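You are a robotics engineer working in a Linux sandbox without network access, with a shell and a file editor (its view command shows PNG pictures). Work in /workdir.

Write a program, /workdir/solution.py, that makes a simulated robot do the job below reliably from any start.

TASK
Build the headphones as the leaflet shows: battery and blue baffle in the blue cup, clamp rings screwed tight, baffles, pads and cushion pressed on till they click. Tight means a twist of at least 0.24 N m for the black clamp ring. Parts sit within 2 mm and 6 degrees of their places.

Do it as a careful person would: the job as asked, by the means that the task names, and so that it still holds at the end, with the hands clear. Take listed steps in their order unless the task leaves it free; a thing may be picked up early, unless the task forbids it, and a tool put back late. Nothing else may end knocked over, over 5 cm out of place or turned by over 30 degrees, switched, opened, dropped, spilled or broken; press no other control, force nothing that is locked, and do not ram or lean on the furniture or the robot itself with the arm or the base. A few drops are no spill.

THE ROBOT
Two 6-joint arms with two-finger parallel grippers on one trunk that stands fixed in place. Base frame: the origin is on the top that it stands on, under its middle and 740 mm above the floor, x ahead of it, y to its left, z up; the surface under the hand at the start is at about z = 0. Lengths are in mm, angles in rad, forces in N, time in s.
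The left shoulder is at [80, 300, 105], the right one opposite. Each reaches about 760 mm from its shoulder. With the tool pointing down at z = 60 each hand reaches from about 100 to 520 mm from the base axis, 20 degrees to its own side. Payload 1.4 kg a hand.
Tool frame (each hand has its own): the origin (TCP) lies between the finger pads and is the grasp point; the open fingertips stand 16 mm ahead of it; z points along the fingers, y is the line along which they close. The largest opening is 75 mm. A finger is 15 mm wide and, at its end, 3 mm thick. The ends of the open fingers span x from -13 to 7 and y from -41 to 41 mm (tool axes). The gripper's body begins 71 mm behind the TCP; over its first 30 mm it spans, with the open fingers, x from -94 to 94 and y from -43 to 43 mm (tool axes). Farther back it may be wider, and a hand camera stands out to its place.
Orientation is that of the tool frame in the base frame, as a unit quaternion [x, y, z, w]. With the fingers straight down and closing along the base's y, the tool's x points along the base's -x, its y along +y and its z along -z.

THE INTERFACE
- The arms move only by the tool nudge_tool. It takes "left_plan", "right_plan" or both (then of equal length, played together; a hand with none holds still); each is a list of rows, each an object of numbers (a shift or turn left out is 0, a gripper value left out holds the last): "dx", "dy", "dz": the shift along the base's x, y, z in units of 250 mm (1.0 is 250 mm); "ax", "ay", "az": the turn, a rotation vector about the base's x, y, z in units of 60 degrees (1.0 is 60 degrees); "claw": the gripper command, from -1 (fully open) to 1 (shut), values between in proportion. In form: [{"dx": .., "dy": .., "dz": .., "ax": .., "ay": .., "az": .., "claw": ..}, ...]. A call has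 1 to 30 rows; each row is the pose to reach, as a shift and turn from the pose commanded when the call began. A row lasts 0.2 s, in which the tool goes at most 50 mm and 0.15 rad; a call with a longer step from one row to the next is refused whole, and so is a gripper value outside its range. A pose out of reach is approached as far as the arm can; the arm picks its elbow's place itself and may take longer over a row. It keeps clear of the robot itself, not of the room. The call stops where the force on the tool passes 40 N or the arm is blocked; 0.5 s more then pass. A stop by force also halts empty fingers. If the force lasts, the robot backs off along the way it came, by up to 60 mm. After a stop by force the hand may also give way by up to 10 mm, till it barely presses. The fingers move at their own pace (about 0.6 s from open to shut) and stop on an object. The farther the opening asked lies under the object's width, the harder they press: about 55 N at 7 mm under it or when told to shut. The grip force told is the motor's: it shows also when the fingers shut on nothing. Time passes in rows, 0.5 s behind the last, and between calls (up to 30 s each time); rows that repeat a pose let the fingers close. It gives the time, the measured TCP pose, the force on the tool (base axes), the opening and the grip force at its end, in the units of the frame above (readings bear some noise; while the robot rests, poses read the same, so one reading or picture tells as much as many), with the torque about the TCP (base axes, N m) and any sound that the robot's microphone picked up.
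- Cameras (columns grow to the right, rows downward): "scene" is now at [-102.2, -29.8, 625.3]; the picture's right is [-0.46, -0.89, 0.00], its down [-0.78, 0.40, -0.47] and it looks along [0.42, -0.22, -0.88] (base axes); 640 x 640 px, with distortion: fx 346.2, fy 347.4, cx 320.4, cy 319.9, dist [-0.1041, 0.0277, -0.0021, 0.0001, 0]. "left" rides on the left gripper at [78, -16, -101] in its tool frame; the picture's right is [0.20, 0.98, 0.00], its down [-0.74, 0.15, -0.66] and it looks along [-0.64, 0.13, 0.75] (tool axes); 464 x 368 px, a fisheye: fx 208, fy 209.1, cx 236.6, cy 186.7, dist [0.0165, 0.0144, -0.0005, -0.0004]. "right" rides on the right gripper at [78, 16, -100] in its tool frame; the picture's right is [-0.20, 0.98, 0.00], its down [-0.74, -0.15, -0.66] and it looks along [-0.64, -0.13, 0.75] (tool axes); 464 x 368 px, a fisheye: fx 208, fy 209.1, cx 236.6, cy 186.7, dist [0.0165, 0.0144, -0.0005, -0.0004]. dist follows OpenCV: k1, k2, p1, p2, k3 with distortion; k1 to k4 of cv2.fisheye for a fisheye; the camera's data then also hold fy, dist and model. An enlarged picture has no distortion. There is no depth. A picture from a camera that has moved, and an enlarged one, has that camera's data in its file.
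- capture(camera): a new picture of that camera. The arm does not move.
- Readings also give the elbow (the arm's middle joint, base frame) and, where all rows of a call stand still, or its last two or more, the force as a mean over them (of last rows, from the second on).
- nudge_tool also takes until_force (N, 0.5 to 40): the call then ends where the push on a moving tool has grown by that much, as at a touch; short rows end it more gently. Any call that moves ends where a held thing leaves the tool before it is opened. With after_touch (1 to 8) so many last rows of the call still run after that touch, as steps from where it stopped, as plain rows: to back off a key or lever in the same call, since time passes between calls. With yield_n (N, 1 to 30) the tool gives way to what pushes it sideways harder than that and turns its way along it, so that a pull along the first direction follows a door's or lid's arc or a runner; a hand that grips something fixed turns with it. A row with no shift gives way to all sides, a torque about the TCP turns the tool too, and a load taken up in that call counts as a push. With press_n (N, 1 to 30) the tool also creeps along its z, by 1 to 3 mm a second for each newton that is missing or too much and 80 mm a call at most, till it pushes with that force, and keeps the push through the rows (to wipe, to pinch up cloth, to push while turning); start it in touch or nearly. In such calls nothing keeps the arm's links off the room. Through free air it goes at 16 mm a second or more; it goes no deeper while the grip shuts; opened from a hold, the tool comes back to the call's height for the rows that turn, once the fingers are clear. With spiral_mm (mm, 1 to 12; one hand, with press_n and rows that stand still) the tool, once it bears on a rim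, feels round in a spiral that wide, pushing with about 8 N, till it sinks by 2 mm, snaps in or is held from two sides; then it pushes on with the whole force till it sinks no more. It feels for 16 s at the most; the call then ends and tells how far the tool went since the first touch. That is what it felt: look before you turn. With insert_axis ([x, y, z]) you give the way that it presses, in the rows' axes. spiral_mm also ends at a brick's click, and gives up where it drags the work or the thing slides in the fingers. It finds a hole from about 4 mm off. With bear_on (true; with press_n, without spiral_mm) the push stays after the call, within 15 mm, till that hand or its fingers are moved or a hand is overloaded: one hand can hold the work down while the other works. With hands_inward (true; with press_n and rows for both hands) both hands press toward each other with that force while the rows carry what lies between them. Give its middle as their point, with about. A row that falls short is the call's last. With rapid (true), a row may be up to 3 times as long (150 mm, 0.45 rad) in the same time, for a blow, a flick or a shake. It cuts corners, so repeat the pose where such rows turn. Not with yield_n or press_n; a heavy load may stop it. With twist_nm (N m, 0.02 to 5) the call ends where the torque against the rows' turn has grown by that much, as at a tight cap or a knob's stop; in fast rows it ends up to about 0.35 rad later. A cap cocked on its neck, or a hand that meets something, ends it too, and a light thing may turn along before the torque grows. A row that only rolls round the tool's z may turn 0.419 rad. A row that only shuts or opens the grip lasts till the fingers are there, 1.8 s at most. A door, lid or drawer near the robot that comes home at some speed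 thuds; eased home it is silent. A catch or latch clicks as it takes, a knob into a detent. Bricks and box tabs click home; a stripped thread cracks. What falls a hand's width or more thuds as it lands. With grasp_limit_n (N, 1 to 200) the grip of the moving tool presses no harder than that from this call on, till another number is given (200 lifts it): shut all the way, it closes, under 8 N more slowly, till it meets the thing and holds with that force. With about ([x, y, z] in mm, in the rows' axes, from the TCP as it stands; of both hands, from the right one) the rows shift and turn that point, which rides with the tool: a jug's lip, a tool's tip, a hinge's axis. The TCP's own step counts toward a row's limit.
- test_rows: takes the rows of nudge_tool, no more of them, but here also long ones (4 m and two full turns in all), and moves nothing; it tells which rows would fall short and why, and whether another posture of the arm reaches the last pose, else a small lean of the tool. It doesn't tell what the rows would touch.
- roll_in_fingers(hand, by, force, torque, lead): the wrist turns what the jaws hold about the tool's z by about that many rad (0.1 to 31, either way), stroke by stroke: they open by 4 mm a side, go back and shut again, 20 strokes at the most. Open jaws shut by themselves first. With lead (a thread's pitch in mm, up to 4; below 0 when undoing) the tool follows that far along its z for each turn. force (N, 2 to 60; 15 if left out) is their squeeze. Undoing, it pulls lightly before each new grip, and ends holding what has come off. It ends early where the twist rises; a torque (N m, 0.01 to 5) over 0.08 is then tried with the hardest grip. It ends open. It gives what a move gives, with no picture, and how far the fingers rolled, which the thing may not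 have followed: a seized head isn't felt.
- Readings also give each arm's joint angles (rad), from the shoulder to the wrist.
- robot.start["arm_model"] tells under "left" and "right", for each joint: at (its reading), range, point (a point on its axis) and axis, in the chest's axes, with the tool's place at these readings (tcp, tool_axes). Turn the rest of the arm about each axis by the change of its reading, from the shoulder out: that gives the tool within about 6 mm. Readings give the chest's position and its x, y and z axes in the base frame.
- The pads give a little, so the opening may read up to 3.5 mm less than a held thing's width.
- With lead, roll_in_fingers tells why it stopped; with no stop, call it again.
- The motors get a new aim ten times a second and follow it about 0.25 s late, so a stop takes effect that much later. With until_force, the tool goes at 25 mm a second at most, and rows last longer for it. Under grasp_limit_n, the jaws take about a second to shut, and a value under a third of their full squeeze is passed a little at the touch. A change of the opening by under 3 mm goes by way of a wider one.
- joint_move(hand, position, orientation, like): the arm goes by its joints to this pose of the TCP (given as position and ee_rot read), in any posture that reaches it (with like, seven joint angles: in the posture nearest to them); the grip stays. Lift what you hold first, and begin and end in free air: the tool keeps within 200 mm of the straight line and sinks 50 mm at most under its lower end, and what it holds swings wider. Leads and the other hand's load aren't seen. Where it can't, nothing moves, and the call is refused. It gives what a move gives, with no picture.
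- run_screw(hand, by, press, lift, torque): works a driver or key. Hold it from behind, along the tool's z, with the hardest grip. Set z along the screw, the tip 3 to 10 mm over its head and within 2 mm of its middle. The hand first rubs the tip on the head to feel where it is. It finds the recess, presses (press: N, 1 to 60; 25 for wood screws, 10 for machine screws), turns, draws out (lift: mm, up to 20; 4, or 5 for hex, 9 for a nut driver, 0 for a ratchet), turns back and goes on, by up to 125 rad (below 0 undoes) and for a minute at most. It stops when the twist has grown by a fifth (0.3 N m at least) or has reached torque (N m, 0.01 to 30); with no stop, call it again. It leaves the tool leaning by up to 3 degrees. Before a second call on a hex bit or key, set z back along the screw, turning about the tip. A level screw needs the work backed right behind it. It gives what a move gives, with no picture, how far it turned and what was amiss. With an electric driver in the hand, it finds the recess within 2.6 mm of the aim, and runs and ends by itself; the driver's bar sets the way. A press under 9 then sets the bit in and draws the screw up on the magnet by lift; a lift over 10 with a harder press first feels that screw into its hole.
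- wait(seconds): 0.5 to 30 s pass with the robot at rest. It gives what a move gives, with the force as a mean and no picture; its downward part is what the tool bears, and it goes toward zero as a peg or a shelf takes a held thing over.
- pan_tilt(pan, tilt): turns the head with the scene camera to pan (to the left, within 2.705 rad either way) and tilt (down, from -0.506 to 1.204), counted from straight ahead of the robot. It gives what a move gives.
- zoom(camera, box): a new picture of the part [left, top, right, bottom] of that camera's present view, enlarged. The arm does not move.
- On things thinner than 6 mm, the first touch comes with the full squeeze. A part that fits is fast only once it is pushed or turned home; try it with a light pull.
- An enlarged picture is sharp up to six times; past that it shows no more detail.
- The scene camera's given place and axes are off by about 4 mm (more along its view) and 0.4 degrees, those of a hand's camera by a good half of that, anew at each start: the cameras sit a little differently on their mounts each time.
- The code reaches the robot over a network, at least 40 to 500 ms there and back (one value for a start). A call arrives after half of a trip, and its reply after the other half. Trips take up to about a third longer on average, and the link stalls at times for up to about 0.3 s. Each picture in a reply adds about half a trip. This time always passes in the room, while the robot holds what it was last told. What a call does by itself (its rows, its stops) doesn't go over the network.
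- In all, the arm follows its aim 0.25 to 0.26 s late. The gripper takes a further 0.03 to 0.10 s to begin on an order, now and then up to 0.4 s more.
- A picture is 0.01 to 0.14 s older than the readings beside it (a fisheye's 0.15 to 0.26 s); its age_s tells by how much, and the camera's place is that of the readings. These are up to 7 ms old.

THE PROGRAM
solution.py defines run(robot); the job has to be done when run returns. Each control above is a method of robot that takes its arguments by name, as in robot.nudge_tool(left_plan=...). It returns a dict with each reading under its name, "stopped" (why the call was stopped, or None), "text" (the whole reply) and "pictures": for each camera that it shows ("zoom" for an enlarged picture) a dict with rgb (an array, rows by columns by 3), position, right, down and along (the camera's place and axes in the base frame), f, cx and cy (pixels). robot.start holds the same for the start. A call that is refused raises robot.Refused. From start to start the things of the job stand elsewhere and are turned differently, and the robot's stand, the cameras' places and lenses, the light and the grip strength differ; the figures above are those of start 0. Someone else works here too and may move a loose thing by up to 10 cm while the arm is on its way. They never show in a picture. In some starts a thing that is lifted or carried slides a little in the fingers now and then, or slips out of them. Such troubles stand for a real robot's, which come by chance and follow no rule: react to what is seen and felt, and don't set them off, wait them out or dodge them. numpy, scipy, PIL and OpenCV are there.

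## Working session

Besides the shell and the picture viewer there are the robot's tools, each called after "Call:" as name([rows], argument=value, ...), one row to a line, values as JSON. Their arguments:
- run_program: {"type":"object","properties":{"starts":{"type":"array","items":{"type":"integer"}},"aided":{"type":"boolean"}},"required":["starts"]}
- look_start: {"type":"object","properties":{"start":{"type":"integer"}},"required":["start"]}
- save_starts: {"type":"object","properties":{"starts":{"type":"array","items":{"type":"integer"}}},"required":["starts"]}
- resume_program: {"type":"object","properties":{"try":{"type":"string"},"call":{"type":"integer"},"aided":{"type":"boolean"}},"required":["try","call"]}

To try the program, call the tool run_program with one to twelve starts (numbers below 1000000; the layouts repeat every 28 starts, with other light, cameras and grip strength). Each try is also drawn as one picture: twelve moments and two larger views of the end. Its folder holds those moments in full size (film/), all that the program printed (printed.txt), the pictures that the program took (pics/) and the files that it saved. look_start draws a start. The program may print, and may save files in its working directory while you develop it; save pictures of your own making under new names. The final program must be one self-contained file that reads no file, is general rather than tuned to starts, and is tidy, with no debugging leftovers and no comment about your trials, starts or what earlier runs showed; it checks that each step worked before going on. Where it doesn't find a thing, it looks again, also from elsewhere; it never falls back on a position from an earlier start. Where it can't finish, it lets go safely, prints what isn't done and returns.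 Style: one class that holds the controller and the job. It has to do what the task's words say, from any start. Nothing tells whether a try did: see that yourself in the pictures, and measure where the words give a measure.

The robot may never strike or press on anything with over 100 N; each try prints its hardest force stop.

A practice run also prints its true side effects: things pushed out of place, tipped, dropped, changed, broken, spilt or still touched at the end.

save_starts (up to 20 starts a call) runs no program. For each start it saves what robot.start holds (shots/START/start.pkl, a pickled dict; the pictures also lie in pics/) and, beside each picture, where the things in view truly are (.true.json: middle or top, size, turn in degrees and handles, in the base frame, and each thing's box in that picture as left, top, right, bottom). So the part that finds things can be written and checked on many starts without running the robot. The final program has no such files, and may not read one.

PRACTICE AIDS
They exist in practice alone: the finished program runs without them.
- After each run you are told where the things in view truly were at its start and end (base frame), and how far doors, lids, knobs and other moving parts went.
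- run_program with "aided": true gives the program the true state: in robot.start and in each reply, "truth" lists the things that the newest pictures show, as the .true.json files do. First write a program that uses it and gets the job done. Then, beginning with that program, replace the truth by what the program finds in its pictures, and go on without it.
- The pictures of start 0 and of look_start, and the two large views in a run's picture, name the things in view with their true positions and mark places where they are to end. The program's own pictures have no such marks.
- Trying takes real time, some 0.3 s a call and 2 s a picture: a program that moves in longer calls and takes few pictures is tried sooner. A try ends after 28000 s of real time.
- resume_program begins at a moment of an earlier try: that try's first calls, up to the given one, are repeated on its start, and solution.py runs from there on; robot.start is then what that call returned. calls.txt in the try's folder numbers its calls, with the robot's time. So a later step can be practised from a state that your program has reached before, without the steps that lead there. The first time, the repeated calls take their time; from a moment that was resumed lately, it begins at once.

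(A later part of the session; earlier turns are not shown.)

```bash
cd /workdir; cat src/30_vision.py src/40_kin.py src/50_arm.py
```

```text
# ---------------------------------------------------------------- vision

RAY = np.array([.4, .8, 1.3, 2, 3, 4.5, 6.5, 9, 12, 15, 18, 21, 25, 29, 34, 40, 48, 58, 70])
RAY = np.r_[-RAY[::-1], 0, RAY]
FIRM = 6                                                    # the colour step, per pixel, of an edge that counts in full


def camera_pose(lens):
    return axes_pose(lens['position'], [lens[axis] for axis in ('right', 'down', 'along')])


def project(view, points):
    """Pixels of world points in a view."""
    x, y, z = np.moveaxis(carry(inv(view.pose), points), -1, 0)
    lens = view.lens
    if lens.get('model') == 'fisheye':
        r = np.hypot(x, y) + 1e-9
        angle = np.arctan2(r, z)
        gain = angle * np.polyval([*lens['dist'][::-1], 1], angle ** 2) / r
        x, y = x * gain, y * gain
    else:
        x, y = x / np.maximum(z, 1), y / np.maximum(z, 1)
    if lens.get('model') == 'radial':
        k1, k2, p1, p2, k3 = lens['dist']
        r2 = np.minimum(x * x + y * y, 2.5)
        gain = np.polyval([k3, k2, k1, 1], r2)
        x, y = x * gain + 2 * p1 * x * y + p2 * (r2 + 2 * x * x), y * gain + p1 * (r2 + 2 * y * y) + 2 * p2 * x * y
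    return np.stack([lens['f'] * x + lens['cx'], lens.get('fy', lens['f']) * y + lens['cy']], -1)


def sample(image, pixels):
    flat = pixels.astype(np.float32).reshape(-1, pixels.shape[-2], 2)
    values = cv2.remap(image, flat[..., 0], flat[..., 1], cv2.INTER_LINEAR, borderMode=cv2.BORDER_REPLICATE)
    return values.reshape(pixels.shape[:-1] + image.shape[2:])


def in_frame(view, pixels, margin=3):
    return ((pixels > margin) & (pixels < np.array(view.rgb.shape[1::-1]) - 1 - margin)).all(-1)


def blocker(model, T):
    return lambda points: distances(model, carry(inv(T), points)).min(0) - .5


def unblocked(view, points):
    """Which world points none of the view's blockers (signed distance functions) hides."""
    toward = unit(view.pose[:3, 3] - points)
    rays = points[:, None] + toward[:, None] * np.r_[1.5:60:2.5, 60:120:5, 120:250:8][:, None]
    free = np.ones(len(points), bool)
    for gaps in view.blockers:
        free &= gaps(rays).min(1) > .4
    return free


def outline(view, model, T, most=400):
    """The edges of a shape at pose T that show: rows of (point, tangent, colour step across the edge)."""
    edges = model.edges[in_frame(view, project(view, carry(T, model.edges[:, :3])), -50)]
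    edges = edges[np.linspace(0, len(edges) - 1, min(len(edges), 2 * most)).astype(int)]
    core, tangent, face1, face2, rho = np.split(edges, [3, 6, 9, 12], axis=1)
    sight = unit(core - carry(inv(T), view.pose[:3, 3]))
    side = unit(np.cross(tangent, sight))
    flip = np.where(dot(side, face1 + face2) < 0, -1, 1)[:, None]
    side, tangent = side * flip, tangent * flip
    keep = (rho[:, 0] == 0) | (np.minimum(dot(side, face1), dot(side, face2)) > -.02)
    point, tangent, side, sight = (core + rho * side)[keep], tangent[keep], side[keep], sight[keep]
    rays = (point[:, None] + side[:, None] * np.array([[-.5], [.06], [.5]]))[:, :, None]
    gaps = distances(model, rays + sight[:, None, None] * RAY[:, None])
    inside = gaps.min(0) < 0
    first, hit = inside.argmax(-1), inside.any(-1)
    tint = model.tints[np.take_along_axis(gaps.argmin(0), first[..., None], -1)[..., 0]] * hit[..., None]
    rows = np.c_[point, tangent, unit(tint[:, 0] - tint[:, 2])][~hit[:, 1] | (RAY[first[:, 1]] > -.7)]
    world = carry(T, rows[:, :3])
    return rows[in_frame(view, project(view, world)) & unblocked(view, world)]


def edge_pixels(view, rows, T):
    """Pixels of outline rows, and the unit normals there that point away from the solid."""
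    pixels = project(view, carry(T, rows[:, :3]))
    along = unit(project(view, carry(T, rows[:, :3] + .1 * rows[:, 3:6])) - pixels)
    return pixels, np.c_[along[:, 1], -along[:, 0]]


def contrast(step, expected):
    """How strongly a colour step agrees with the expected one (any step counts where none is expected)."""
    return np.where(expected.any(-1), dot(step, expected), norm(step, axis=-1) * .58)


def find_edges(view, rows, T, reach):
    """The best edge within reach pixels of each outline point: its pixel, its normal and its strength."""
    pixels, normal = edge_pixels(view, rows, T)
    offsets = np.arange(-reach - 1.5, reach + 1.51, .5)
    colours = sample(view.rgb, pixels[:, None] + offsets[:, None] * normal[:, None])
    strength = contrast(colours[:, :-2] - colours[:, 2:], rows[:, None, 6:9])
    before, here, after = strength[:, :-2], strength[:, 1:-1], strength[:, 2:]
    offsets = offsets[2:-2]
    peaks = np.maximum(here, 0) * ((here >= before) & (here >= after))
    best = np.arange(len(rows)), (np.sqrt(peaks) * np.exp(-(offsets / reach) ** 2 / 2)).argmax(1)
    bend = np.minimum(before[best] - 2 * here[best] + after[best], -1e-6)
    offset = offsets[best[1]] + .5 * np.clip(.5 * (before[best] - after[best]) / bend, -1, 1)
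    return pixels + offset[:, None] * normal, normal, peaks[best]


def fit(view, model, start, prior, reaches=(8, 5, 3, 2, 1.5), mean=None, most=400):
    """Refines the pose of a shape (or an outline) on a view.  prior is the covariance of its twist about mean."""
    mean = start if mean is None else mean
    x, weight = twist(inv(mean) @ start), inv(prior)
    nudges = np.diag([.01] * 3 + [1e-4] * 3)
    for turn, reach in enumerate(reaches):
        T = mean @ pose(x[:3], x[3:])
        if turn % 2 == 0:
            rows = outline(view, model, T, most) if isinstance(model, Record) else model
        if len(rows) < 12:
            return Record(pose=start, score=0., count=0, info=np.zeros((6, 6)))
        found, normal, strength = find_edges(view, rows, T, reach)
        ok = strength > 1.5
        trials = np.array([carry(mean @ pose(y[:3], y[3:]), rows[ok, :3]) for y in [x, *(x + nudges)]])
        misses = dot(project(view, trials) - found[ok], normal[ok])
        miss, slope = misses[0], (misses[1:] - misses[0]).T / np.diag(nudges)
        for width in reach, reach / 2, reach / 4, reach / 4:
            trust = 1 / (1 + (miss / max(width, .4)) ** 2) / max(width, 1) ** 2
            info = slope.T @ (slope * trust[:, None])
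            step = -np.linalg.solve(info + weight, slope.T @ (trust * miss) + weight @ x)
            x, miss = x + step, miss + slope @ step
    count = np.minimum(strength[ok] / FIRM, 1) @ (abs(miss) < .8)
    return Record(pose=mean @ pose(x[:3], x[3:]), score=count / len(rows), count=count, info=info)


def slide(view, model, T, reach):
    """The pose, shifted across the line of sight by up to reach mm, at which the outline meets most edges, and how
    well it does there."""
    rows = outline(view, model, T, 110) if isinstance(model, Record) else model
    if len(rows) < 12:
        return T, 0.
    middle = carry(T, rows[:, :3].mean(0))
    sight = unit(middle - view.pose[:3, 3])
    across = view.pose[:3, :2].T - np.outer(view.pose[:3, :2].T @ sight, sight)
    slope = (project(view, middle + across) - project(view, middle)).T
    reach = reach * norm(slope, axis=0).mean()
    stride = max(1, round(reach / 20))
    if stride not in view.softened:
        view.softened[stride] = cv2.GaussianBlur(view.rgb, (0, 0), stride)
    pixels, normal = edge_pixels(view, rows, T)
    steps = np.arange(-reach, reach + .1, stride)
    shifts = np.stack(np.meshgrid(steps, steps), -1).reshape(-1, 1, 2)
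    inner, outer = (sample(view.softened[stride], pixels + shifts + side * normal) for side in (-stride, stride))
    merit = np.clip(contrast(inner - outer, rows[:, 6:9]) / 8, -1, 1).mean(1)
    return pose(np.linalg.solve(slope, shifts[merit.argmax(), 0]) @ across) @ T, merit.max()


def locate(view, kind, guesses, reach, sigmas):
    """Fits a part to a view, from the likeliest of some guesses at its pose, each good to reach mm and to sigmas."""
    prior = spread(*sigmas[:5], sigmas[5] if kind.symmetry < ROUND else 1e-4)
    guesses = [T for T in guesses if kind.symmetry < ROUND or unit(view.pose[:3, 3] - T[:3, 3]) @ T[:3, 2] > .3] or guesses
    starts = sorted((slide(view, kind.model, T, reach) for T in guesses), key=lambda start: -start[1])
    fits = [(fit(view, kind.model, T, prior, reaches, most=150), T)
            for T, _ in starts[:4 + len(starts) // 15] for reaches in ((10, 7, 5, 3, 2, 1.5), (4, 3, 2, 1.5))]
    best, T = max(fits, key=lambda entry: entry[0].score)
    return fit(view, kind.model, best.pose, prior, (3, 2, 1.5), mean=T)


def favour(view, kind, found, T, sigmas):
    """The fit of a part that keeps within sigmas of a pose to be expected, unless the fit found is clearly better."""
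    bound = fit(view, kind.model, T, spread(*sigmas), (6, 4, 3, 2, 1.5))
    return bound if bound.score > found.score - .1 else found


def levelled(kind, T):
    """The pose of a part turned about its middle till it lies flat."""
    return pose(carry(T, kind.middle)) @ yaw(np.arctan2(T[1, 0] - T[0, 1], T[0, 0] + T[1, 1])) @ pose(-kind.middle)


def on_board(board, points):
    return (abs(carry(inv(board), points)[..., :2] - GROUND.solids[0].box[:2].mean(1))
            < np.diff(GROUND.solids[0].box[:2])[:, 0] / 2).all(-1)


def likely_spots(view, kind, points, board=None):
    """Points, the best first, whose colour against that round them is a part's; with how much it is, up to 1."""
    angles = np.arange(12) * pi / 6
    inner, outer = (points[:, None] + radius * np.c_[np.cos(angles), np.sin(angles), 0 * angles]
                    for radius in (kind.girth, kind.radius * 1.1 + 6))
    expected = kind.colour if board is None else kind.colour - TABLE * ~on_board(board, outer)[..., None]
    step = np.log(sample(view.rgb, project(view, inner)) + 12) - np.log(sample(view.rgb, project(view, outer)) + 12)
    miss, whole = (norm(v - .8 * v.mean(-1, keepdims=True), axis=-1) for v in (step - expected, expected))
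    likeness = np.sort(1 - miss / (whole + .03), axis=1)[:, 3:].mean(1)
    while len(points) and likeness.max() > .45:
        near = norm(points - points[likeness.argmax()], axis=1) < kind.radius * 1.5
        yield points[near & (likeness > .8 * likeness.max())].mean(0), likeness.max()
        likeness[near] = 0


# ---------------------------------------------------------------- kinematics

JOINTS = [0, 1, 3, 4, 5, 6]                                 # the real ones among the seven angles read
SLACK = np.array([5, 12, 12, 6, 6, 6]) * 1e-3               # how far friction keeps each joint behind its command
STIFFNESS = np.array([90, 90, 90, 10, 10, 10]) * 1e3        # of the joints, in N mm a rad
LEVER = np.array([1, 1, 1, 150, 150, 150])                  # weighs turns against shifts


def make_chain(model, chest):
    points, axes = np.array(model['point'])[JOINTS] + chest, unit(np.array(model['axis'], float)[JOINTS])
    screws = np.zeros((6, 4, 4))
    screws[:, :3, :3] = np.cross(np.eye(3), axes[:, None])
    screws[:, :3, 3] = np.cross(points, axes)
    return Record(points=points, axes=axes, screws=screws, at=np.array(model['at'])[JOINTS], base=points[0, :2],
                  limits=np.array(model['range'])[JOINTS], tool=axes_pose(model['tcp'] + chest, model['tool_axes']))


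def link_poses(chain, q):
    angles = (np.asarray(q) - chain.at)[..., None, None]
    links = np.eye(4) + np.sin(angles) * chain.screws + (1 - np.cos(angles)) * (chain.screws @ chain.screws)
    for joint in range(1, 6):
        links[..., joint, :, :] = links[..., joint - 1, :, :] @ links[..., joint, :, :]
    return links, dot(links[..., :3, :3], chain.points[:, None]) + links[..., :3, 3]


def forward(chain, q, jacobian=False):
    """Tool poses at joint angles (one set or many)."""
    links, points = link_poses(chain, q)
    T = links[..., 5, :, :] @ chain.tool
    if not jacobian:
        return T
    axes = dot(links[..., :3, :3], chain.axes[:, None])
    return T, np.swapaxes(np.concatenate([np.cross(axes, T[..., None, :3, 3] - points), axes], -1), -1, -2)


def skeleton(chain, q):
    """Six points along the middle of each of an arm's links, from its base on."""
    points = link_poses(chain, q)[1]
    along = points[..., :-1, None, :] + np.diff(points, axis=-2)[..., None, :] * np.arange(1, 7)[:, None] / 6
    return along.reshape(points.shape[:-2] + (30, 3))


def inverse(chain, T, q=None):
    """Joint angles for tool poses, and how far they stay inside their limits (below 0: out of reach)."""
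    rounds = 14 if q is None else 7
    if q is None:
        x, y = np.moveaxis(T[..., :2, 3] - 130 * T[..., :2, 2] - chain.base, -1, 0)
        q = np.zeros(x.shape + (6,)) + [0, .6, 1.2, 1, pi / 2, 0]
        q[..., 0] = np.arctan2(y, x) * np.sign(chain.axes[0, 2])
    for _ in range(rounds):
        here, slope = forward(chain, q, True)
        miss, slope = change(here, T) * LEVER, slope * LEVER[:, None]
        back = np.swapaxes(slope, -1, -2)
        step = np.linalg.solve(back @ slope + 10 * np.eye(6), back @ miss[..., None])[..., 0]
        q = q + step / np.maximum(1, abs(step).max(-1, keepdims=True) / .6)
    room = np.minimum(q - chain.limits[:, 0], chain.limits[:, 1] - q).min(-1)
    return q, np.where(norm(miss, axis=-1) < .5, room, -1)


# ---------------------------------------------------------------- the controller and the job

Setback = RuntimeError                                      # a step didn't work; it is tried anew from a fresh look

# An arm's error is: joint offsets (6), a shift of its base (3), and a local rest at the tool (6).
ARM_SIGMAS = [.015] * 3 + [.05] * 3 + [5, 5, 3] + [.7] * 3 + [.003] * 3


class HeadphoneBuilder:
    def __init__(self, robot):
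        self.robot = robot
        self.readings = robot.start
        self.error = np.zeros(33)           # of both arms, then the frame's shift and turn between its blocks
        self.doubt = np.zeros((33, 33))     # the covariance of these
        self.arms = [self.make_arm('left', 1, slice(0, 15)), self.make_arm('right', -1, slice(15, 30))]
        self.read(robot.start)
        self.board = None                   # where the frame's middle was first seen
        self.loose = []                     # the parts found that aren't built in yet
        self.models = dict(BARE)            # the shape of each place with what it holds
        self.steps = list(STEPS)            # what is left to do
        self.clicked = True                 # False while a click is waited for
        self.shunned = []                   # (arm, tool pose) that didn't work in this step

    def make_arm(self, name, side, span):
        start = self.robot.start
        chain = make_chain(start['arm_model'][name], np.array(start['chest position']))
        lens = start['pictures'][name]
        tie = np.eye(15)                    # the base shift makes up for most of what the offsets do to the tool
        tie[6:9, :6] = -forward(chain, chain.at, True)[1][:3]
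        self.doubt[span, span] = tie @ spread(*ARM_SIGMAS) @ tie.T
        return Record(name=name, side=side, span=span, chain=chain, lens=lens, aim=None, adrift=True, q=None, home=None,
                      mount=inv(self.read_pose(name)) @ camera_pose(lens), lead=np.zeros(6), opening=75.,
                      part=None, held=None, width=None, calibrated=False)

    # ------------------------------------------------------------ readings

    def read_pose(self, name):
        turn = Rotation.from_quat(self.readings[name + '_ee_rot']).as_rotvec()
        return pose(self.readings[name + '_position'], turn)

    def read(self, reply):
        """Takes in a reply.  The tool's position is told more finely than the joints, so it refines them."""
        self.readings = reply
        for arm in self.arms:
            q = np.array(reply[arm.name + '_joint angles'])[JOINTS]
            here, slope = forward(arm.chain, q, True)
            arm.q = q + np.linalg.pinv(slope[:3]) @ (reply[arm.name + '_position'] - here[:3, 3])
            arm.opening = reply[arm.name + '_grip_width']

    def call(self, control, **arguments):
        try:
            reply = getattr(self.robot, control)(**arguments)
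        except self.robot.Refused as refusal:
            raise Setback(f'{control} was refused: {refusal}')
        if 'left_position' in reply:
            self.read(reply)
        heard = str(reply.get('heard'))
        if 'snap' in heard or 'pop' in heard:
            self.clicked = heard.rfind('snap') > heard.rfind('pop')
        return reply

    def tool(self, arm, q=None, error=None):
        """True pose of the tool at joint readings."""
        q, error = arm.q if q is None else q, (self.error if error is None else error)[arm.span]
        return pose(error[6:9]) @ forward(arm.chain, q + error[:6]) @ pose(error[9:12], error[12:])

    def joints(self, arm, T, near=None):
        """Joint readings at which the tool truly has the poses T, and the room left to the joints' limits."""
        error = self.error[arm.span]
        T = pose(-error[6:9]) @ T @ inv(pose(error[9:12], error[12:]))
        q, room = inverse(arm.chain, T, None if near is None else near + error[:6])
        q = q - error[:6]
        return q, np.minimum(room, np.minimum(q - arm.chain.limits[:, 0], arm.chain.limits[:, 1] - q).min(-1))

    def frame_pose(self, error=None):
        x, y, angle = (self.error if error is None else error)[30:]
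        return self.board @ pose((x, y, 0), (0, 0, angle))

    def place_pose(self, place):
        return self.frame_pose() @ PLACES[place]

    # ------------------------------------------------------------ motion

    def rows(self, arm, poses):
        steps = change(arm.aim, poses)
        for last, turn in zip(steps[:-1, 3:], steps[1:, 3:]):
            if norm(turn - last) > pi:      # past half a turn, keep going the same way round
                turn -= 2 * pi * unit(turn)
        steps /= [250] * 3 + [pi / 3] * 3
        return [dict(zip(('dx', 'dy', 'dz', 'ax', 'ay', 'az'), step.tolist())) for step in steps]

    def anchor(self, arm):
        """Makes the commanded pose known again, where the arm is; only in free air."""
        T = forward(arm.chain, arm.q)
        self.call('joint_move', hand=arm.name, position=T[:3, 3].tolist(),
                  orientation=Rotation.from_matrix(T[:3, :3]).as_quat().tolist())
        arm.aim, arm.adrift = T, False

    def command(self, arm, commands, **options):
        """Plays joint commands, one to a row.  Tells whether a twist ended them; any other stop is a setback."""
        poses = []
        for T in forward(arm.chain, np.clip(commands, *(arm.chain.limits + [.004, -.004]).T)):
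            last = poses[-1] if poses else arm.aim
            step = change(last, T)
            count = int(max(norm(step[:3]) / 48, norm(step[3:]) / .145)) + 1
            poses += [moved(last, step * (k + 1) / count) for k in range(count)]
        while poses:
            turned = norm(change(arm.aim, np.array(poses[:30]))[:, 3:], axis=1)
            count = int(np.cumprod(turned < 2.9).sum())
            rows = self.rows(arm, np.array(poses[:count]))
            reply = self.call('nudge_tool', **{arm.name + '_plan': rows}, **options)
            arm.aim, poses = poses[count - 1], poses[count:]
            if reply['stopped'] or any('out of reach' in key for key in reply):
                arm.aim = forward(arm.chain, arm.q)
                if 'torque grew' in str(reply['stopped']):
                    return True
                arm.adrift = True
                raise Setback(f'the {arm.name} arm stopped short: {reply["stopped"] or "out of reach"}')
        return False

    def follow(self, arm, path, push=0., **options):
        """Takes the joints along a path, each led by as much as friction holds it back and as much as it yields
        while the tool presses down with push N."""
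        commands, last = [], arm.q
        for q, yielding in zip(path, forward(arm.chain, path, True)[1][:, 2] / STIFFNESS):
            arm.lead = np.clip(arm.lead + (q - last) / .0008, -1, 1)
            commands.append(q + arm.lead * SLACK * .7 - push * yielding)
            last = q
        return self.command(arm, np.array(commands), **options)

    def trace(self, arm, poses):
        """Joint path from here through tool poses."""
        path = [arm.q]
        for T in poses:
            path.append(self.joints(arm, T, path[-1])[0])
        return np.array(path[1:])

    def glide(self, arm, T, speed):
        """Moves straight, at speed mm a row and slower at the end."""
        start = self.tool(arm)
        step = change(start, T)
        count = int(norm(step * LEVER) / speed * 1.5) + 1
        shares = np.sin(np.arange(1, count + 1) / count * pi / 2)
        self.follow(arm, self.trace(arm, [moved(start, step * share) for share in shares]))

    def settle(self, arm, T, tolerance=1.):
        """Creeps on to a tool pose if the fingertips aren't within tolerance of their place."""
        for _ in range(2):
            if norm((carry(self.tool(arm), TIP) - carry(T, TIP)) * [1, 1, .6]) > tolerance:
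                self.follow(arm, self.trace(arm, [T, T]))

    def relax(self, arm):
        """Stops pressing."""
        arm.lead = np.zeros(6)
        self.command(arm, np.array([arm.q] * 2))

    def wiggle(self, arm, T, top, bottom):
        """Sinks slowly from top to bottom mm over a tool pose while the soft wrist circles, less so at the end.
        That shakes off much of the joints' friction, and lets a part find its way past a rim."""
        heights = np.arange(top, bottom, -.3)
        angles, radii = np.arange(len(heights)) * 2 * pi / 5, np.interp(heights - bottom, (3.5, 5), (1, 2.2))
        path = self.trace(arm, [pose((0, 0, z)) @ T for z in heights])
        levers = norm(forward(arm.chain, path[0], True)[1][:2, 3:5], axis=0)
        arm.lead = np.clip((path[-1] - path[0]) / .002, -1, 1) * [1, 1, 1, 0, 0, 1]
        path[:, 3:5] += np.c_[np.cos(angles), np.sin(angles)] * radii[:, None] / levers
        self.command(arm, path + arm.lead * SLACK * .4)

    def jaws(self, arm, opening, force=200):
        """Moves the fingers alone."""
        self.call('nudge_tool', **{arm.name + '_plan': [{'claw': claw(opening)}]}, grasp_limit_n=force)
```

```bash
cd /workdir; cat src/60_plan.py
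```

```text
    # ------------------------------------------------------------ planning

    def fixed(self):
        """Shapes and poses of the board's fixtures and of the frame with what it holds."""
        things = [(FIXTURES, self.board)] + [(self.models[place], self.place_pose(place)) for place in PLACES]
        return things + [(POCKET, self.place_pose(place)) for place in TINT]

    def obstacles(self, but=None):
        return self.fixed() + [(part.kind.model, part.pose) for part in self.loose if part is not but]

    def clearance(self, points, but=None):
        """Least distances of sets of points from the table and the board, and from the things on them."""
        ground = np.minimum(points[..., 2], distances(GROUND, carry(inv(self.board), points))[0]).min(-1)
        gaps = np.full(points.shape[:-1], 20.)
        low = points[..., 2] < 100
        for model, T in self.obstacles(but):
            local = carry(inv(T), points[low])
            near = norm(local[:, :2], axis=1) < model.reach + 20
            gap = np.full(len(local), 20.)
            gap[near] = distances(model, local[near]).min(0)
            gaps[low] = np.minimum(gaps[low], gap)
        return ground, gaps.min(-1)

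    def posts(self, but=None):
        """Rows of x, y, top and radius of upright cylinders round everything that stands on the board or the table."""
        posts = [np.c_[carry(T, model.cylinders[:, [0, 1, 3]]), model.cylinders[:, 2]] for model, T in self.fixed()]
        for part in self.loose:
            if part is not but:
                points, at = carry(part.pose, part.kind.skin), middle(part)[:2]
                posts.append([*at, points[:, 2].max(), norm(points[:, :2] - at, axis=1).max()])
        return np.vstack(posts)

    def lack(self, points, but=None, margin=12):
        """How much higher points would have to be to pass over everything."""
        posts, points = self.posts(but), points[points[..., 2] < 110]
        over = norm(points[:, None, :2] - posts[:, :2], axis=-1) < posts[:, 3] + margin
        return np.max(np.maximum((over * posts[:, 2]).max(1), BOARD_TOP + 4) + margin - points[:, 2], initial=-99)

    def leeway(self, arm, q, opening):
        """Least distance of an arm at joint angles from the leaflet, the sides of the room, the trunk, its own upper
        arm and the other arm at its home."""
        points, links, other = hand_points(opening), skeleton(arm.chain, q), self.arms[arm.side > 0]
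        gaps = [distances(model, carry(inv(T), some)).min(0).min(-1) - girth
                for model, T in ((ROOM, self.board), (LEAFLET, self.board @ LEAFLET_AT))
                for some, girth in ((carry(self.tool(arm, q), points), 0), (links, 45))]
        hand = carry(forward(arm.chain, q), points)
        whole = np.concatenate([hand[..., -len(HAND_BODY):, :], links], -2)
        return np.min(gaps + [distances(TRUNK, hand).min(0).min(-1), nearest(hand, links[..., :12, :]) - 30,
                              nearest(whole, self.body(other, other.home)) - 45], 0)

    def body(self, arm, q):
        """Points on an arm and its hand."""
        return np.vstack([skeleton(arm.chain, q), carry(self.tool(arm, q), HAND_BODY)])

    def strain(self, arm, poses, opening, but=None, snug=0, rise=RISE):
        """How awkward tool poses are to take, coming from rise mm higher.  From HOPELESS on, they won't do.
        snug is by how much the hand may come nearer to things than usual."""
        q, room = self.joints(arm, poses)
        room = np.minimum(room, self.joints(arm, pose((0, 0, rise)) @ poses, q)[1] + .025)
        cost = np.full(room.shape, np.inf)
        ok = (room > .04) & ~self.is_shunned(arm, poses)
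        if ok.any():
            poses, q, room = poses[ok], q[ok], room[ok]
            ground, gap = self.clearance(carry(poses, hand_points(opening)), but)
            leeway, out = self.leeway(arm, q, opening), norm(poses[:, :2, 3] - arm.chain.base, axis=-1)
            hits = np.max([.5 - ground, 1.2 - snug - gap, 8 - leeway], 0)
            terms = [(6 - gap) / (4 if snug else 2), (60 - leeway) / 25, (.25 - room) / .15, (out - 380) / 80,
                     tilt(poses @ pose(turn=(pi, 0, 0))) / .4, abs(q[:, 5]) / 2.5, (.2 - gap) * 3]
            cost[ok] = np.square(np.maximum(terms, 0)).sum(0) + (hits > 0) * (HOPELESS + 10 * hits)
        return cost

    def is_shunned(self, arm, poses):
        gaps = [norm(change(T, poses) * LEVER, axis=-1) for other, T in self.shunned if other is arm]
        return np.min(gaps, 0) < 25 if gaps else np.zeros(poses.shape[:-2], bool)

    def grips(self, kind, start, but, extreme=False):
        """For each arm and grip that can take a part at start: the tool's poses on it, and how awkward each is.  A cant
        tips the closing line while the fingers go round the part, which then tips with them as they shut."""
        pitches, found = np.arange(-6, 7) / 5 if extreme else np.arange(-4, 5) / 5, []
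        for arm, (grip, width), cant in product(self.arms, kind.grips, (0, -.25, .25) if extreme else [0]):
            if tilt(start @ grip) < 1.1:
                holds = np.array([symmetries(kind) @ grip_pose(grip, pitch) for pitch in pitches])
                tip = pose(TIP, (cant, 0, 0)) @ pose(-TIP)
                costs = self.strain(arm, start @ holds @ tip, width + 10, but) + 30 * abs(cant)
                ok = costs.min(1) < HOPELESS
                found += [Record(arm=arm, grip=grip, width=width, tip=tip, start=start, holds=holds[ok], costs=costs[ok],
                                 pitches=pitches[ok])] * ok.any().item()
        return found

    def options(self, grips, goal, but):
        """The ways in which some grips can set their part down at goal, best first.  Pitching the hand toward its
        camera spoils the view."""
        found = []
        for way in grips:
            if tilt(goal @ way.grip) < 1.1:
                places = self.strain(way.arm, goal @ way.holds, way.width + 3, but, 1).min(1)
                costs = way.costs + (places + (way.pitches.clip(0) / .25) ** 2)[:, None]
                ok = costs < HOPELESS
                found += [Record(arm=way.arm, hold=hold, tip=way.tip, width=way.width, pick=pick, cost=cost,
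                                 pose=way.start @ hold, rise=RISE, opening=way.width + 10)
                          for hold, pick, cost in zip(way.holds[ok] @ way.tip, way.costs[ok], costs[ok])]
        return sorted(found, key=lambda option: option.cost)

    def rest(self, kind, T):
        """A pose raised or lowered until the part lies on the board or the table."""
        points = carry(T, kind.skin)
        over = distances(GROUND, carry(inv(self.board), points) * [1, 1, 0] - [0, 0, 6]) < 0
        ground = (over * (BOARD_TOP + GROUND.cylinders[:, 3:])).max(0)
        return pose((0, 0, (ground - points[:, 2]).max())) @ T

    def free_spots(self, part):
        """Points of the board with room for a part and the fingers round it, the nearest to the part first."""
        spots = carry(self.board, np.array([(x, y, 0) for x in range(-120, 120, 20) for y in range(-340, 341, 20)]))
        posts = self.posts(part)
        room = (norm(spots[:, None, :2] - posts[:, :2], axis=-1) - posts[:, 3]).min(1)
        spots = spots[room > min(part.kind.radius + 22, np.sort(room)[-12])]
        return spots[norm(spots - part.pose[:3, 3], axis=1).argsort()]

    def stopover(self, part, goal):
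        """The best pose on the board to which one grip can bring a part, for another to take it on toward its goal:
        flat, or at its next lean if it lies on its side; failing that, just as it lies now."""
        kind, found = part.kind, [Record(cost=np.inf, pose=None, options=[])]
        spots = self.free_spots(part)
        spots = spots[np.linspace(0, len(spots) - 1, 14).astype(int)]
        righted = pose(turn=(0, kind.leans[-2:][0] if tilt(part.pose) > 1.15 else 0, 0)) @ pose(-kind.middle)
        for extreme, attitude in product((False, True), (righted, pose(-middle(part)) @ part.pose)):
            grips = self.grips(kind, part.pose, part, extreme)
            angles = np.arange(1 if kind.symmetry == ROUND and attitude is righted else 8) * pi / 4
            for spot, angle in product(spots, angles):
                T = self.rest(kind, pose(spot) @ yaw(angle) @ attitude)
                first = self.options(grips, pose((0, 0, 1.5)) @ T, part)
                second = first and self.options(self.grips(kind, T, part), goal if attitude is righted else T, part)
                if second:
                    cost = first[0].cost + second[0].cost + norm(spot - part.pose[:3, 3]) / 300
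                    found.append(Record(cost=cost, pose=T, options=first))
            if len(found) > 1:
                break
        return min(found, key=lambda stop: stop.cost)

    def ways(self, part, goal):
        """The grips to take on a part, best first, and the stopover that they lead to (None: they lead to its goal).
        A part that lies askew or awkwardly is rather laid flat in a handy spot first, for a surer grip."""
        options = self.options(self.grips(part.kind, part.pose, part), goal, part)
        askew = abs(tilt(part.pose) - np.array(part.kind.leans)).min() > .15
        cost = options[0].cost + 10 * askew if options else np.inf
        if cost > 7:
            stop = self.stopover(part, goal)
            if stop.cost + 3 < cost:
                return stop.options, stop.pose
        return options, None

    def route(self, arm, goal, pull, aside):
        """Joint path up, across over everything and down to the joint angles goal.  Its middle is drawn toward the
        arm's base by pull mm, and away from the arm's side of the room by aside mm."""
        ends = np.array([arm.q, goal])
        body = hand_points(max(arm.opening, 40))
        if arm.part:
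            body = np.vstack([body, carry(arm.held, arm.part.kind.skin[::len(arm.part.kind.skin) // 80 + 1])])
        tips = self.tool(arm, ends)
        tops, raised_tips = ends, tips.copy()
        for _ in range(2):
            between = self.tool(arm, np.linspace(*tops, 20))
            length = norm(change(between[:-1], between[1:]) * LEVER * [1, 1, 1, 2, 2, 2], axis=1).sum()
            shares = np.linspace(0, 1, int((length + 2 * np.hypot(pull, aside)) / 28) + 2)
            shares = (shares + (1 - np.cos(shares * pi)) / 2)[:, None] / 2
            across = tops[0] + shares * (tops[1] - tops[0])
            level = self.tool(arm, across)
            detour = pull * unit(level[:, :2, 3] - arm.chain.base) + [0, aside * arm.side]
            level[:, :2, 3] -= detour * np.sin(shares * pi)
            level[:, 2, 3] = tips[:, 2, 3].min()
            height = level[0, 2, 3] + self.lack(carry(level, body), arm.part)
            raised_tips[:, 2, 3] = np.maximum(tips[:, 2, 3], height)
            level[:, 2, 3] = raised_tips[0, 2, 3] + shares[:, 0] * np.diff(raised_tips[:, 2, 3])
            across, room = self.joints(arm, level, across)
            if room.min() < -.3:
                return None
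            across = np.clip(across, *(arm.chain.limits + [.02, -.02]).T)
            tops = across[[0, -1]]
        up, down = (np.linspace(a, b, 2 + int(rise / 20))[1:] for a, b, rise in
                    zip((arm.q, tops[1]), (tops[0], goal), (raised_tips - tips)[:, 2, 3]))
        return np.vstack([up, across[1:], down])

    def objection(self, arm, path):
        """What the robot says against a joint path, if anything."""
        text = self.call('test_rows', **{arm.name + '_plan': self.rows(arm, forward(arm.chain, path))})['text']
        return text if 'fall short' in text else ''

    def plan(self, arm, T, then):
        """A joint path to a tool pose, from which the pose then is in reach, or None if there is no clear one."""
        goal, room = self.joints(arm, T)
        last = [goal, self.joints(arm, then, goal)[0]]
        for pull, aside in DETOURS if room > 0 else ():
            path = self.route(arm, goal, pull, aside)
            if path is None:
                continue
            leeway = self.leeway(arm, path, arm.opening)
            if leeway.min() > min(20, min(leeway[0], leeway[-1]) - 6):
                objection = self.objection(arm, np.vstack([path[:-1:len(path) // 12 + 1], last]))
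                if not objection:
                    return path
                if 'no clear posture' in objection:
                    break
        return None

    def travel(self, choices):
        """Goes over the first of some choices (of an arm, a pose for it and its fingers' opening) to which there is a
        way, as far above it as that choice's rise, and returns it."""
        for _, choice in zip(range(25), (choice for choice in choices if not self.is_shunned(choice.arm, choice.pose))):
            arm = choice.arm
            self.park(self.arms[arm.side > 0])
            if not arm.part and abs(arm.opening - choice.opening) > 3:
                self.jaws(arm, choice.opening)
            path = self.plan(arm, backed_off(choice.pose, choice.rise), choice.pose)
            if path is not None:
                self.follow(arm, path)
                return choice
            self.shunned.append((arm, choice.pose))
        raise Setback('no way for the arm to get there')

    def ranked(self, arm, poses, costs, rise=0):
        return [Record(arm=arm, pose=poses[k], cost=costs[k], rise=rise, opening=75)
                for k in costs.argsort() if costs[k] < HOPELESS]

    def make_homes(self):
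        """Chooses where each arm waits: as far out to its side as the room allows."""
        for arm in self.arms:
            angle = arm.side * np.arcsin(np.clip(arm.side * self.board[1, 3] + 130, -30, 230) / 230)
            T = pose((*arm.chain.base, 110), (0, 0, angle)) @ pose((230, 0, 0)) @ grip_pose(np.eye(4), 0)
            arm.home = self.joints(arm, T)[0]

    def park(self, arm):
        T = self.tool(arm, arm.home)
        if norm(change(self.tool(arm), T) * LEVER) > 30:
            path = self.plan(arm, T, T)
            if path is None:
                raise Setback(f'no way back for the {arm.name} arm')
            self.follow(arm, path)

    def hover(self, arms, point, distances=(65,), roll=0.):
        """Brings one of some arms to where its camera sees a point well, its wrist rolled by about roll."""
        poses = np.array([pose(point) @ yaw(k * pi / 8) @ grip_pose(np.eye(4), pitch) @ pose((0, 0, -distance))
                          for distance in distances for pitch in np.arange(-3, 4) / 4 for k in range(16)])
        choices = []
        for arm in arms:
            costs = self.strain(arm, pose((0, 0, -20)) @ poses, 75, rise=20) + norm(poses[:, :3, 3] - point, axis=1) / 40
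            costs += np.square((self.joints(arm, poses)[0][:, 5] - roll) / (.4 if roll else 2))
            choices += self.ranked(arm, poses, costs)
        return self.travel(sorted(choices, key=lambda choice: choice.cost)).arm
```

```bash
cd /workdir; cat src/70_look.py src/80_find.py
```

```text
    # ------------------------------------------------------------ looking

    def picture(self, camera, view, point=None, radius=None):
        """A new picture from the camera of a view: all of it, or enlarged on a ball round a point."""
        if point is None:
            lens = self.call('capture', camera=camera)['pictures'][camera]
        else:
            size = np.array(view.lens['rgb'].shape[1::-1])
            half = min(radius * view.lens['f'] / norm(point - view.pose[:3, 3]), size.min() / 2)
            middle = np.clip(project(view, point), half, size - half)
            box = np.r_[middle - half, middle + half].round().astype(int).tolist()
            lens = self.call('zoom', camera=camera, box=box)['pictures']['zoom']
        return Record(lens=lens, pose=camera_pose(lens) if camera == 'scene' else view.pose, blockers=[],
                      softened={}, rgb=cv2.GaussianBlur(lens['rgb'].astype(np.float32), (0, 0), .7))

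    def look(self, arm, point=None, radius=None):
        """A picture from a hand."""
        view = self.picture(arm.name, Record(lens=arm.lens, pose=self.tool(arm) @ arm.mount), point, radius)
        view.blockers = [lambda points: hand_distance(carry(arm.mount @ inv(view.pose), points), arm.opening) - .6]
        return view

    def face(self, point):
        """Turns the head toward a point and takes a picture."""
        x, y, z = point - self.robot.start['pictures']['scene']['position'] * [1, 0, 1]
        self.call('pan_tilt', pan=float(np.arctan2(y, x + 60)), tilt=float(min(np.arctan2(-z, np.hypot(x, y)), 1.2)))
        return self.picture('scene', None)

    def find_fingers(self, arm):
        """Corrects the camera's place on the hand by where it sees the open fingertips."""
        T, rows = self.tool(arm), tip_outline(75)
        view = self.look(arm, carry(T, TIP / 2), 52)
        start = slide(view, rows, T, 8)[0]
        found = fit(view, rows, start, spread(3, 3, 3, .003, .003, .003), (5, 3, 2, 1.5), mean=T)
        if found.score > .6:
            arm.mount = inv(found.pose) @ view.pose
        return found.score > .6

    def forget(self, arm, share):
        """The local rest of an arm's error changes as the arm moves: lets go of a share of it."""
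        local, keep = slice(arm.span.stop - 6, arm.span.stop), np.ones(33)
        keep[local] = 1 - share
        self.error, self.doubt = self.error * keep, self.doubt * np.outer(keep, keep)
        self.doubt[local, local] += spread(*ARM_SIGMAS[9:]) * (1 - (1 - share) ** 2)

    def fix(self, arm, view):
        """Corrects the errors of an arm and of the frame by where the arm's view shows the frame."""
        T, model, tool = self.frame_pose(), frame_shape(self.models), self.tool(arm)
        slope = np.array([twist(inv(T) @ tool @ inv(self.tool(arm, error=error)) @ self.frame_pose(error))
                          for error in self.error + 1e-4 * np.eye(33)]).T / 1e-4
        prior, rows = slope @ self.doubt @ slope.T, outline(view, model, T)
        reach = 5 + 2 * np.sqrt(np.diag(prior) @ [1, 1, 0, 0, 0, 100 ** 2])
        depths = np.outer((-8, 0, 8) if reach > 15 else [0], view.pose[:3, 2])
        starts = [T] + [slide(view, rows, pose(depth) @ T, reach)[0] for depth in depths]
        found = max((fit(view, rows, start, prior * 4, reaches, mean=T) for start in starts
                     for reaches in ((8, 5, 3, 2, 1.5), (3, 2, 1.5))), key=lambda found: found.score)
        found = fit(view, model, found.pose, prior, (2, 1.5), mean=T)
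        if found.score < .45 or found.count < 25:
            return False
        gain = self.doubt @ slope.T @ inv(prior)
        self.error = self.error + gain @ twist(inv(T) @ found.pose)
        self.doubt = self.doubt - gain @ (prior - inv(inv(prior) + found.info)) @ gain.T
        view.pose = self.tool(arm) @ arm.mount
        return True

    def watch(self, arm, place, share, part=None):
        """Fixes the frame by a close view of a place, after a wide one if the arm has moved much or the place is
        the band, which looks the same all along.  Returns the close view, and whether the frame was made out."""
        fixed = False
        for close in (False, True) if share == 1 or place == 'band' else (True,):
            self.forget(arm, .3 if fixed else share)
            point = carry(self.place_pose(place), OVER) if close else None
            view = self.look(arm, point, 90 if place == 'band' else 60)
            if part:
                view.blockers.append(blocker(part.kind.model, self.tool(arm) @ arm.held if arm.part else part.pose))
            fixed |= self.fix(arm, view)
        del view.blockers[1:]
        if not fixed:
            self.doubt[30:, 30:] += spread(2, 2, .02)
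        return view, fixed

    def calibrate(self, arm):
        """Learns how an arm and its camera truly stand, from views of the cups in several postures."""
        near, far = sorted(TINT, key=lambda place: norm(self.place_pose(place)[:2, 3] - arm.chain.base))
        fingers, fixes = False, 0
        for place, roll in (near, .01), (far, .8), (near, -.9), (far, -.5), (near, .6):
            point = carry(self.place_pose(place), OVER)
            try:
                self.hover([arm], point, (65, 110, 170), roll)
            except Setback:
                self.recover()
                continue
            fingers = fingers or self.find_fingers(arm)
            self.forget(arm, 1)
            if fingers and self.fix(arm, self.look(arm, point, 60 if fixes else 85)):
                fixes += 1
                self.fix(arm, self.look(arm))
            if fixes == 3:
                arm.calibrated = True
                return
        raise Setback(f'the {arm.name} hand does not make out the cups')

    def surroundings(self, part):
        """What may hide a part."""
        return [blocker(model, T) for model, T in self.obstacles(part)[1:] if norm(T[:3, 3] - middle(part)) < 110]

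    def see(self, arm, part):
        """Finds a loose part from close by.  Returns its pose as the arm sees it."""
        kind = part.kind
        view = self.look(arm, middle(part), kind.radius + 22)
        view.blockers += self.surroundings(part)
        guesses = [part.pose] + ([] if part.sure else self.guesses(kind, middle(part)))
        found = locate(view, kind, guesses, 14, (5, 5, 4, .06, .06, .15))
        if found.score < .45:
            self.drop(part)
            self.search(self.look(arm), self.table_points(middle(part) - 130, middle(part) + 130))
            raise Setback(f'the {part.name} is not where it was')
        if tilt(found.pose) < .1:
            found = favour(view, kind, found, levelled(kind, found.pose), (5, 5, 5, .003, .003, .05))
        seen = aligned(kind, found.pose, part.pose)
        lying = self.rest(kind, seen)
        propped = (seen - lying)[2, 3] > 10 or any(self.lies_at(part, place) for place in PLACES)
        part.pose, part.sure, part.merit = seen if propped else lying, True, 2
        return seen

    def lies_at(self, part, place):
        return norm((middle(part) - self.place_pose(place)[:3, 3])[:2]) < 35

    def feel(self, arm):
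        if abs(arm.opening + 1 - arm.width) > 5:
            raise Setback(f'the {arm.part.name} is not in the fingers')

    def check_hold(self, arm, view):
        """Notices if the part in a hand has slid or swung between the fingers."""
        self.feel(arm)
        part, tool = arm.part, self.tool(arm)
        part.pose = tool @ arm.held
        view.blockers += self.surroundings(part)
        found = locate(view, part.kind, [part.pose], 6, (1.5, 1.5, 1.5, .05, .05, .05))
        if found.score < .4:
            swung = [tool @ pose(TIP, (0, angle, 0)) @ pose(-TIP) @ arm.held for angle in np.arange(-6, 7) / 4]
            found = locate(view, part.kind, swung, 12, (3, 3, 3, .1, .1, .1))
        if found.score > .4 and favour(view, part.kind, found, part.pose, (.1, .1, .1, .002, .002, .002)) is found:
            slid = norm(change(aligned(part.kind, part.pose, found.pose), found.pose) * LEVER)
            part.pose, arm.held = found.pose, inv(tool) @ found.pose
            if slid > 35:
                raise Setback(f'the {part.name} has slid in the fingers')

    def sight(self, arm, place, share):
        """Looks at a place and at the part held over it.  Returns the tool's pose at which that part is seated."""
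        kind = arm.part.kind
        view, fixed = self.watch(arm, place, share, arm.part)
        self.check_hold(arm, view)
        if not fixed and share == 1:
            raise Setback(f'the place of the {arm.part.name} is not to be made out')
        return aligned(kind, self.place_pose(place) @ kind.seat, self.tool(arm) @ arm.held) @ inv(arm.held)

    def examine(self, arm, part, place, share):
        """Finds how a part lies at its place.  Tells whether it is seated there."""
        kind = part.kind
        view = self.watch(arm, place, share, part)[0]
        view.blockers += self.surroundings(part)
        seat = aligned(kind, self.place_pose(place) @ kind.seat @ pose((0, 0, kind.proud)), part.pose)
        found = locate(view, kind, [part.pose, seat, pose((0, 0, kind.entry)) @ seat], 6, (2, 2, 2, .05, .05, .05))
        found = favour(view, kind, found, seat, (1, 1, .05, .002, .002, .02))
        part.pose, part.sure = found.pose, found.score > .4
        off = change(aligned(kind, seat, found.pose), found.pose)
        return self.clicked and part.sure and max(norm(off[:2]) / kind.play, off[2] / 1.2, norm(off[3:]) / .06) < 1

    # ------------------------------------------------------------ finding things

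    def table_points(self, low, high):
        """A grid on the board and the table between two corners, but for the cups and the leaflet."""
        points = grid(low, high)
        points[:, 2] = BOARD_TOP * on_board(self.board, points)
        x, y, _ = abs(carry(inv(self.place_pose('blue')), points) + [0, 66, 0]).T
        ahead = carry(inv(self.board), points)[:, 0]
        return points[(np.hypot(x, y - 66) > 45) & ((ahead < 160) | (y > 230))]

    def in_sight(self, view, points):
        """Which points are in a view and not behind an arm."""
        camera = view.pose[:3, 3]
        seen = in_frame(view, project(view, points), 25)
        links = np.vstack([self.body(arm, arm.q) for arm in self.arms]) - camera
        links = links[norm(links, axis=1) > 150]
        rays, lengths = unit(points - camera), norm(points - camera, axis=1)
        for link in links:
            along = np.clip(rays @ link, 0, lengths)
            seen &= link @ link + along * (along - 2 * rays @ link) > 40 ** 2
        seen[seen] = unblocked(view, points[seen])
        return seen

    def fit_frame(self, view, guesses):
        found = locate(view, Record(model=frame_shape(BARE), symmetry=1), guesses, 25, (15, 15, 8, .01, .01, .08))
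        T = found.pose
        ray = T[:3, 3] - view.pose[:3, 3]
        return pose(T[:3, 3] + ray * (BOARD_TOP - T[2, 3]) / ray[2]) @ yaw(np.arctan2(T[1, 0], T[0, 0])), found.score

    def find_frame(self):
        """Finds the headphone frame by its dark cups: first roughly, then with the arms out of the way."""
        for y in 0, -250, 250:
            whole = self.face(np.array([330., y, 0]))
            points = grid((120, -600), (520, 600)) + OVER + [0, 0, BOARD_TOP]
            spots = likely_spots(whole, CUP, points[in_frame(whole, project(whole, points))])
            for _, (point, _) in zip(range(5), spots):
                view = self.picture('scene', whole, point + [50, 0, 0], 210)
                guesses = [pose((*point[:2], BOARD_TOP)) @ yaw(angle) @ inv(PLACES[place])
                           for place in TINT for angle in (0, -.15, .15)]
                board, score = self.fit_frame(view, guesses)
                if score > .3:
                    self.board = board
                    self.make_homes()
                    for arm in self.arms:
                        self.park(arm)
                    view = self.picture('scene', self.face(board[:3, 3]), board[:3, 3], 160)
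                    self.board, score = self.fit_frame(view, [board])
                    if score > .6:
                        self.doubt[30:, 30:] = spread(1, 1, .01)
                        return
                    break
        self.board = None
        raise Setback('the headphone frame is not to be seen')

    def guesses(self, kind, point):
        """The ways in which a part may lie at a point: flat, or tipped over a near edge of the board."""
        tips = [np.eye(4)]
        for angle in np.arange(4) * pi / 2:
            out, axis = (self.board @ yaw(angle))[:3, :2].T
            if np.diff(on_board(self.board, point + np.outer([-kind.radius - 6, 14], out)) * 1) < 0:
                tips += [pose(turn=axis * np.arctan(slope / kind.radius)) for slope in (5, 10, 17)]
        turns = np.arange(12 // kind.symmetry or 1) * pi / 6
        return [self.rest(kind, pose(point) @ tip @ yaw(angle) @ pose(turn=(0, lean, 0)) @ pose(-kind.middle))
                for tip in tips for angle in turns for lean in kind.leans]

    def missing(self, name):
        return sum(step[0] == name for step in self.steps) - sum(part.name == name for part in self.loose)

    def note(self, name, T, merit):
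        """Enters a part that was seen, unless better ones were seen in its place or of its kind."""
        kind = KINDS[name]
        part = Record(name=name, kind=kind, pose=T, merit=merit, sure=False)
        rivals = [other for other in self.loose if norm(middle(other) - middle(part)) < max(kind.slim, other.kind.slim)]
        if all(other.merit < merit for other in rivals):
            self.loose = [other for other in self.loose if not any(other is rival for rival in rivals)] + [part]
            if self.missing(name) < 0:
                self.drop(min((other for other in self.loose if other.name == name), key=lambda other: other.merit))

    def drop(self, part):
        self.loose = [other for other in self.loose if other is not part]

    def search(self, view, points):
        """Notes the parts that a view shows at some points.  Tells which of the points it shows."""
        seen = self.in_sight(view, points)
        for name, kind in KINDS.items():
            spots = likely_spots(view, kind, points[seen] + [0, 0, .8 * kind.height], self.board)
            for _, (point, likeness) in zip(range(3 * (name in dict(self.steps))), spots):
                if any(norm(middle(part) - point) < part.kind.slim + 8 and part.merit > 1.45 for part in self.loose):
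                    continue
                found = locate(view, kind, self.guesses(kind, point), kind.radius / 3 + 5, (5, 5, 5, .05, .05, .2))
                T = found.pose
                for _ in range(2):
                    ray = T[:3, 3] - view.pose[:3, 3]
                    T = pose(ray * (self.rest(kind, T) - T)[2, 3] / ray[2]) @ T
                if found.score > .3 and found.score + likeness > 1.15:
                    self.note(name, T, found.score + likeness)
        return seen

    def survey(self, wanted):
        """Looks for the parts: from the head, then with the hands where the head can't see and, if one of the
        wanted kind is still missing, everywhere."""
        for arm in self.arms:
            self.park(arm)
        points = self.table_points((-70, self.board[1, 3] - 500), (660, self.board[1, 3] + 500))
        whole, unseen = self.face(self.board[:3, 3]), np.ones(len(points), bool)
        for x, y in product((-220, 80), (-300, 0, 300)):
            unseen &= ~self.search(self.picture('scene', whole, carry(self.board, np.array([x, y, 0])), 230), points)
        for todo, names in (unseen, list(KINDS)), (np.ones(len(points), bool), [wanted]):
            todo &= (points[:, 0] > -20) & (points[:, 0] < 620) & (abs(points[:, 1] - self.board[1, 3]) < 450)
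            while todo.sum() > 150 and any(self.missing(name) > 0 for name in names):
                few = points[todo][::todo.sum() // 300 + 1]
                point = few[np.exp(-(norm(few[:, None] - few, axis=-1) / 90) ** 2).sum(1).argmax()]
                gap = norm(points - point, axis=1)
                todo &= gap > 50
                try:
                    arm = self.hover(self.arms, point, (110, 150))
                except Setback:
                    self.recover()
                else:
                    todo[gap < 220] &= ~self.search(self.look(arm), points[gap < 220]) | (gap[gap < 220] > 170)
```

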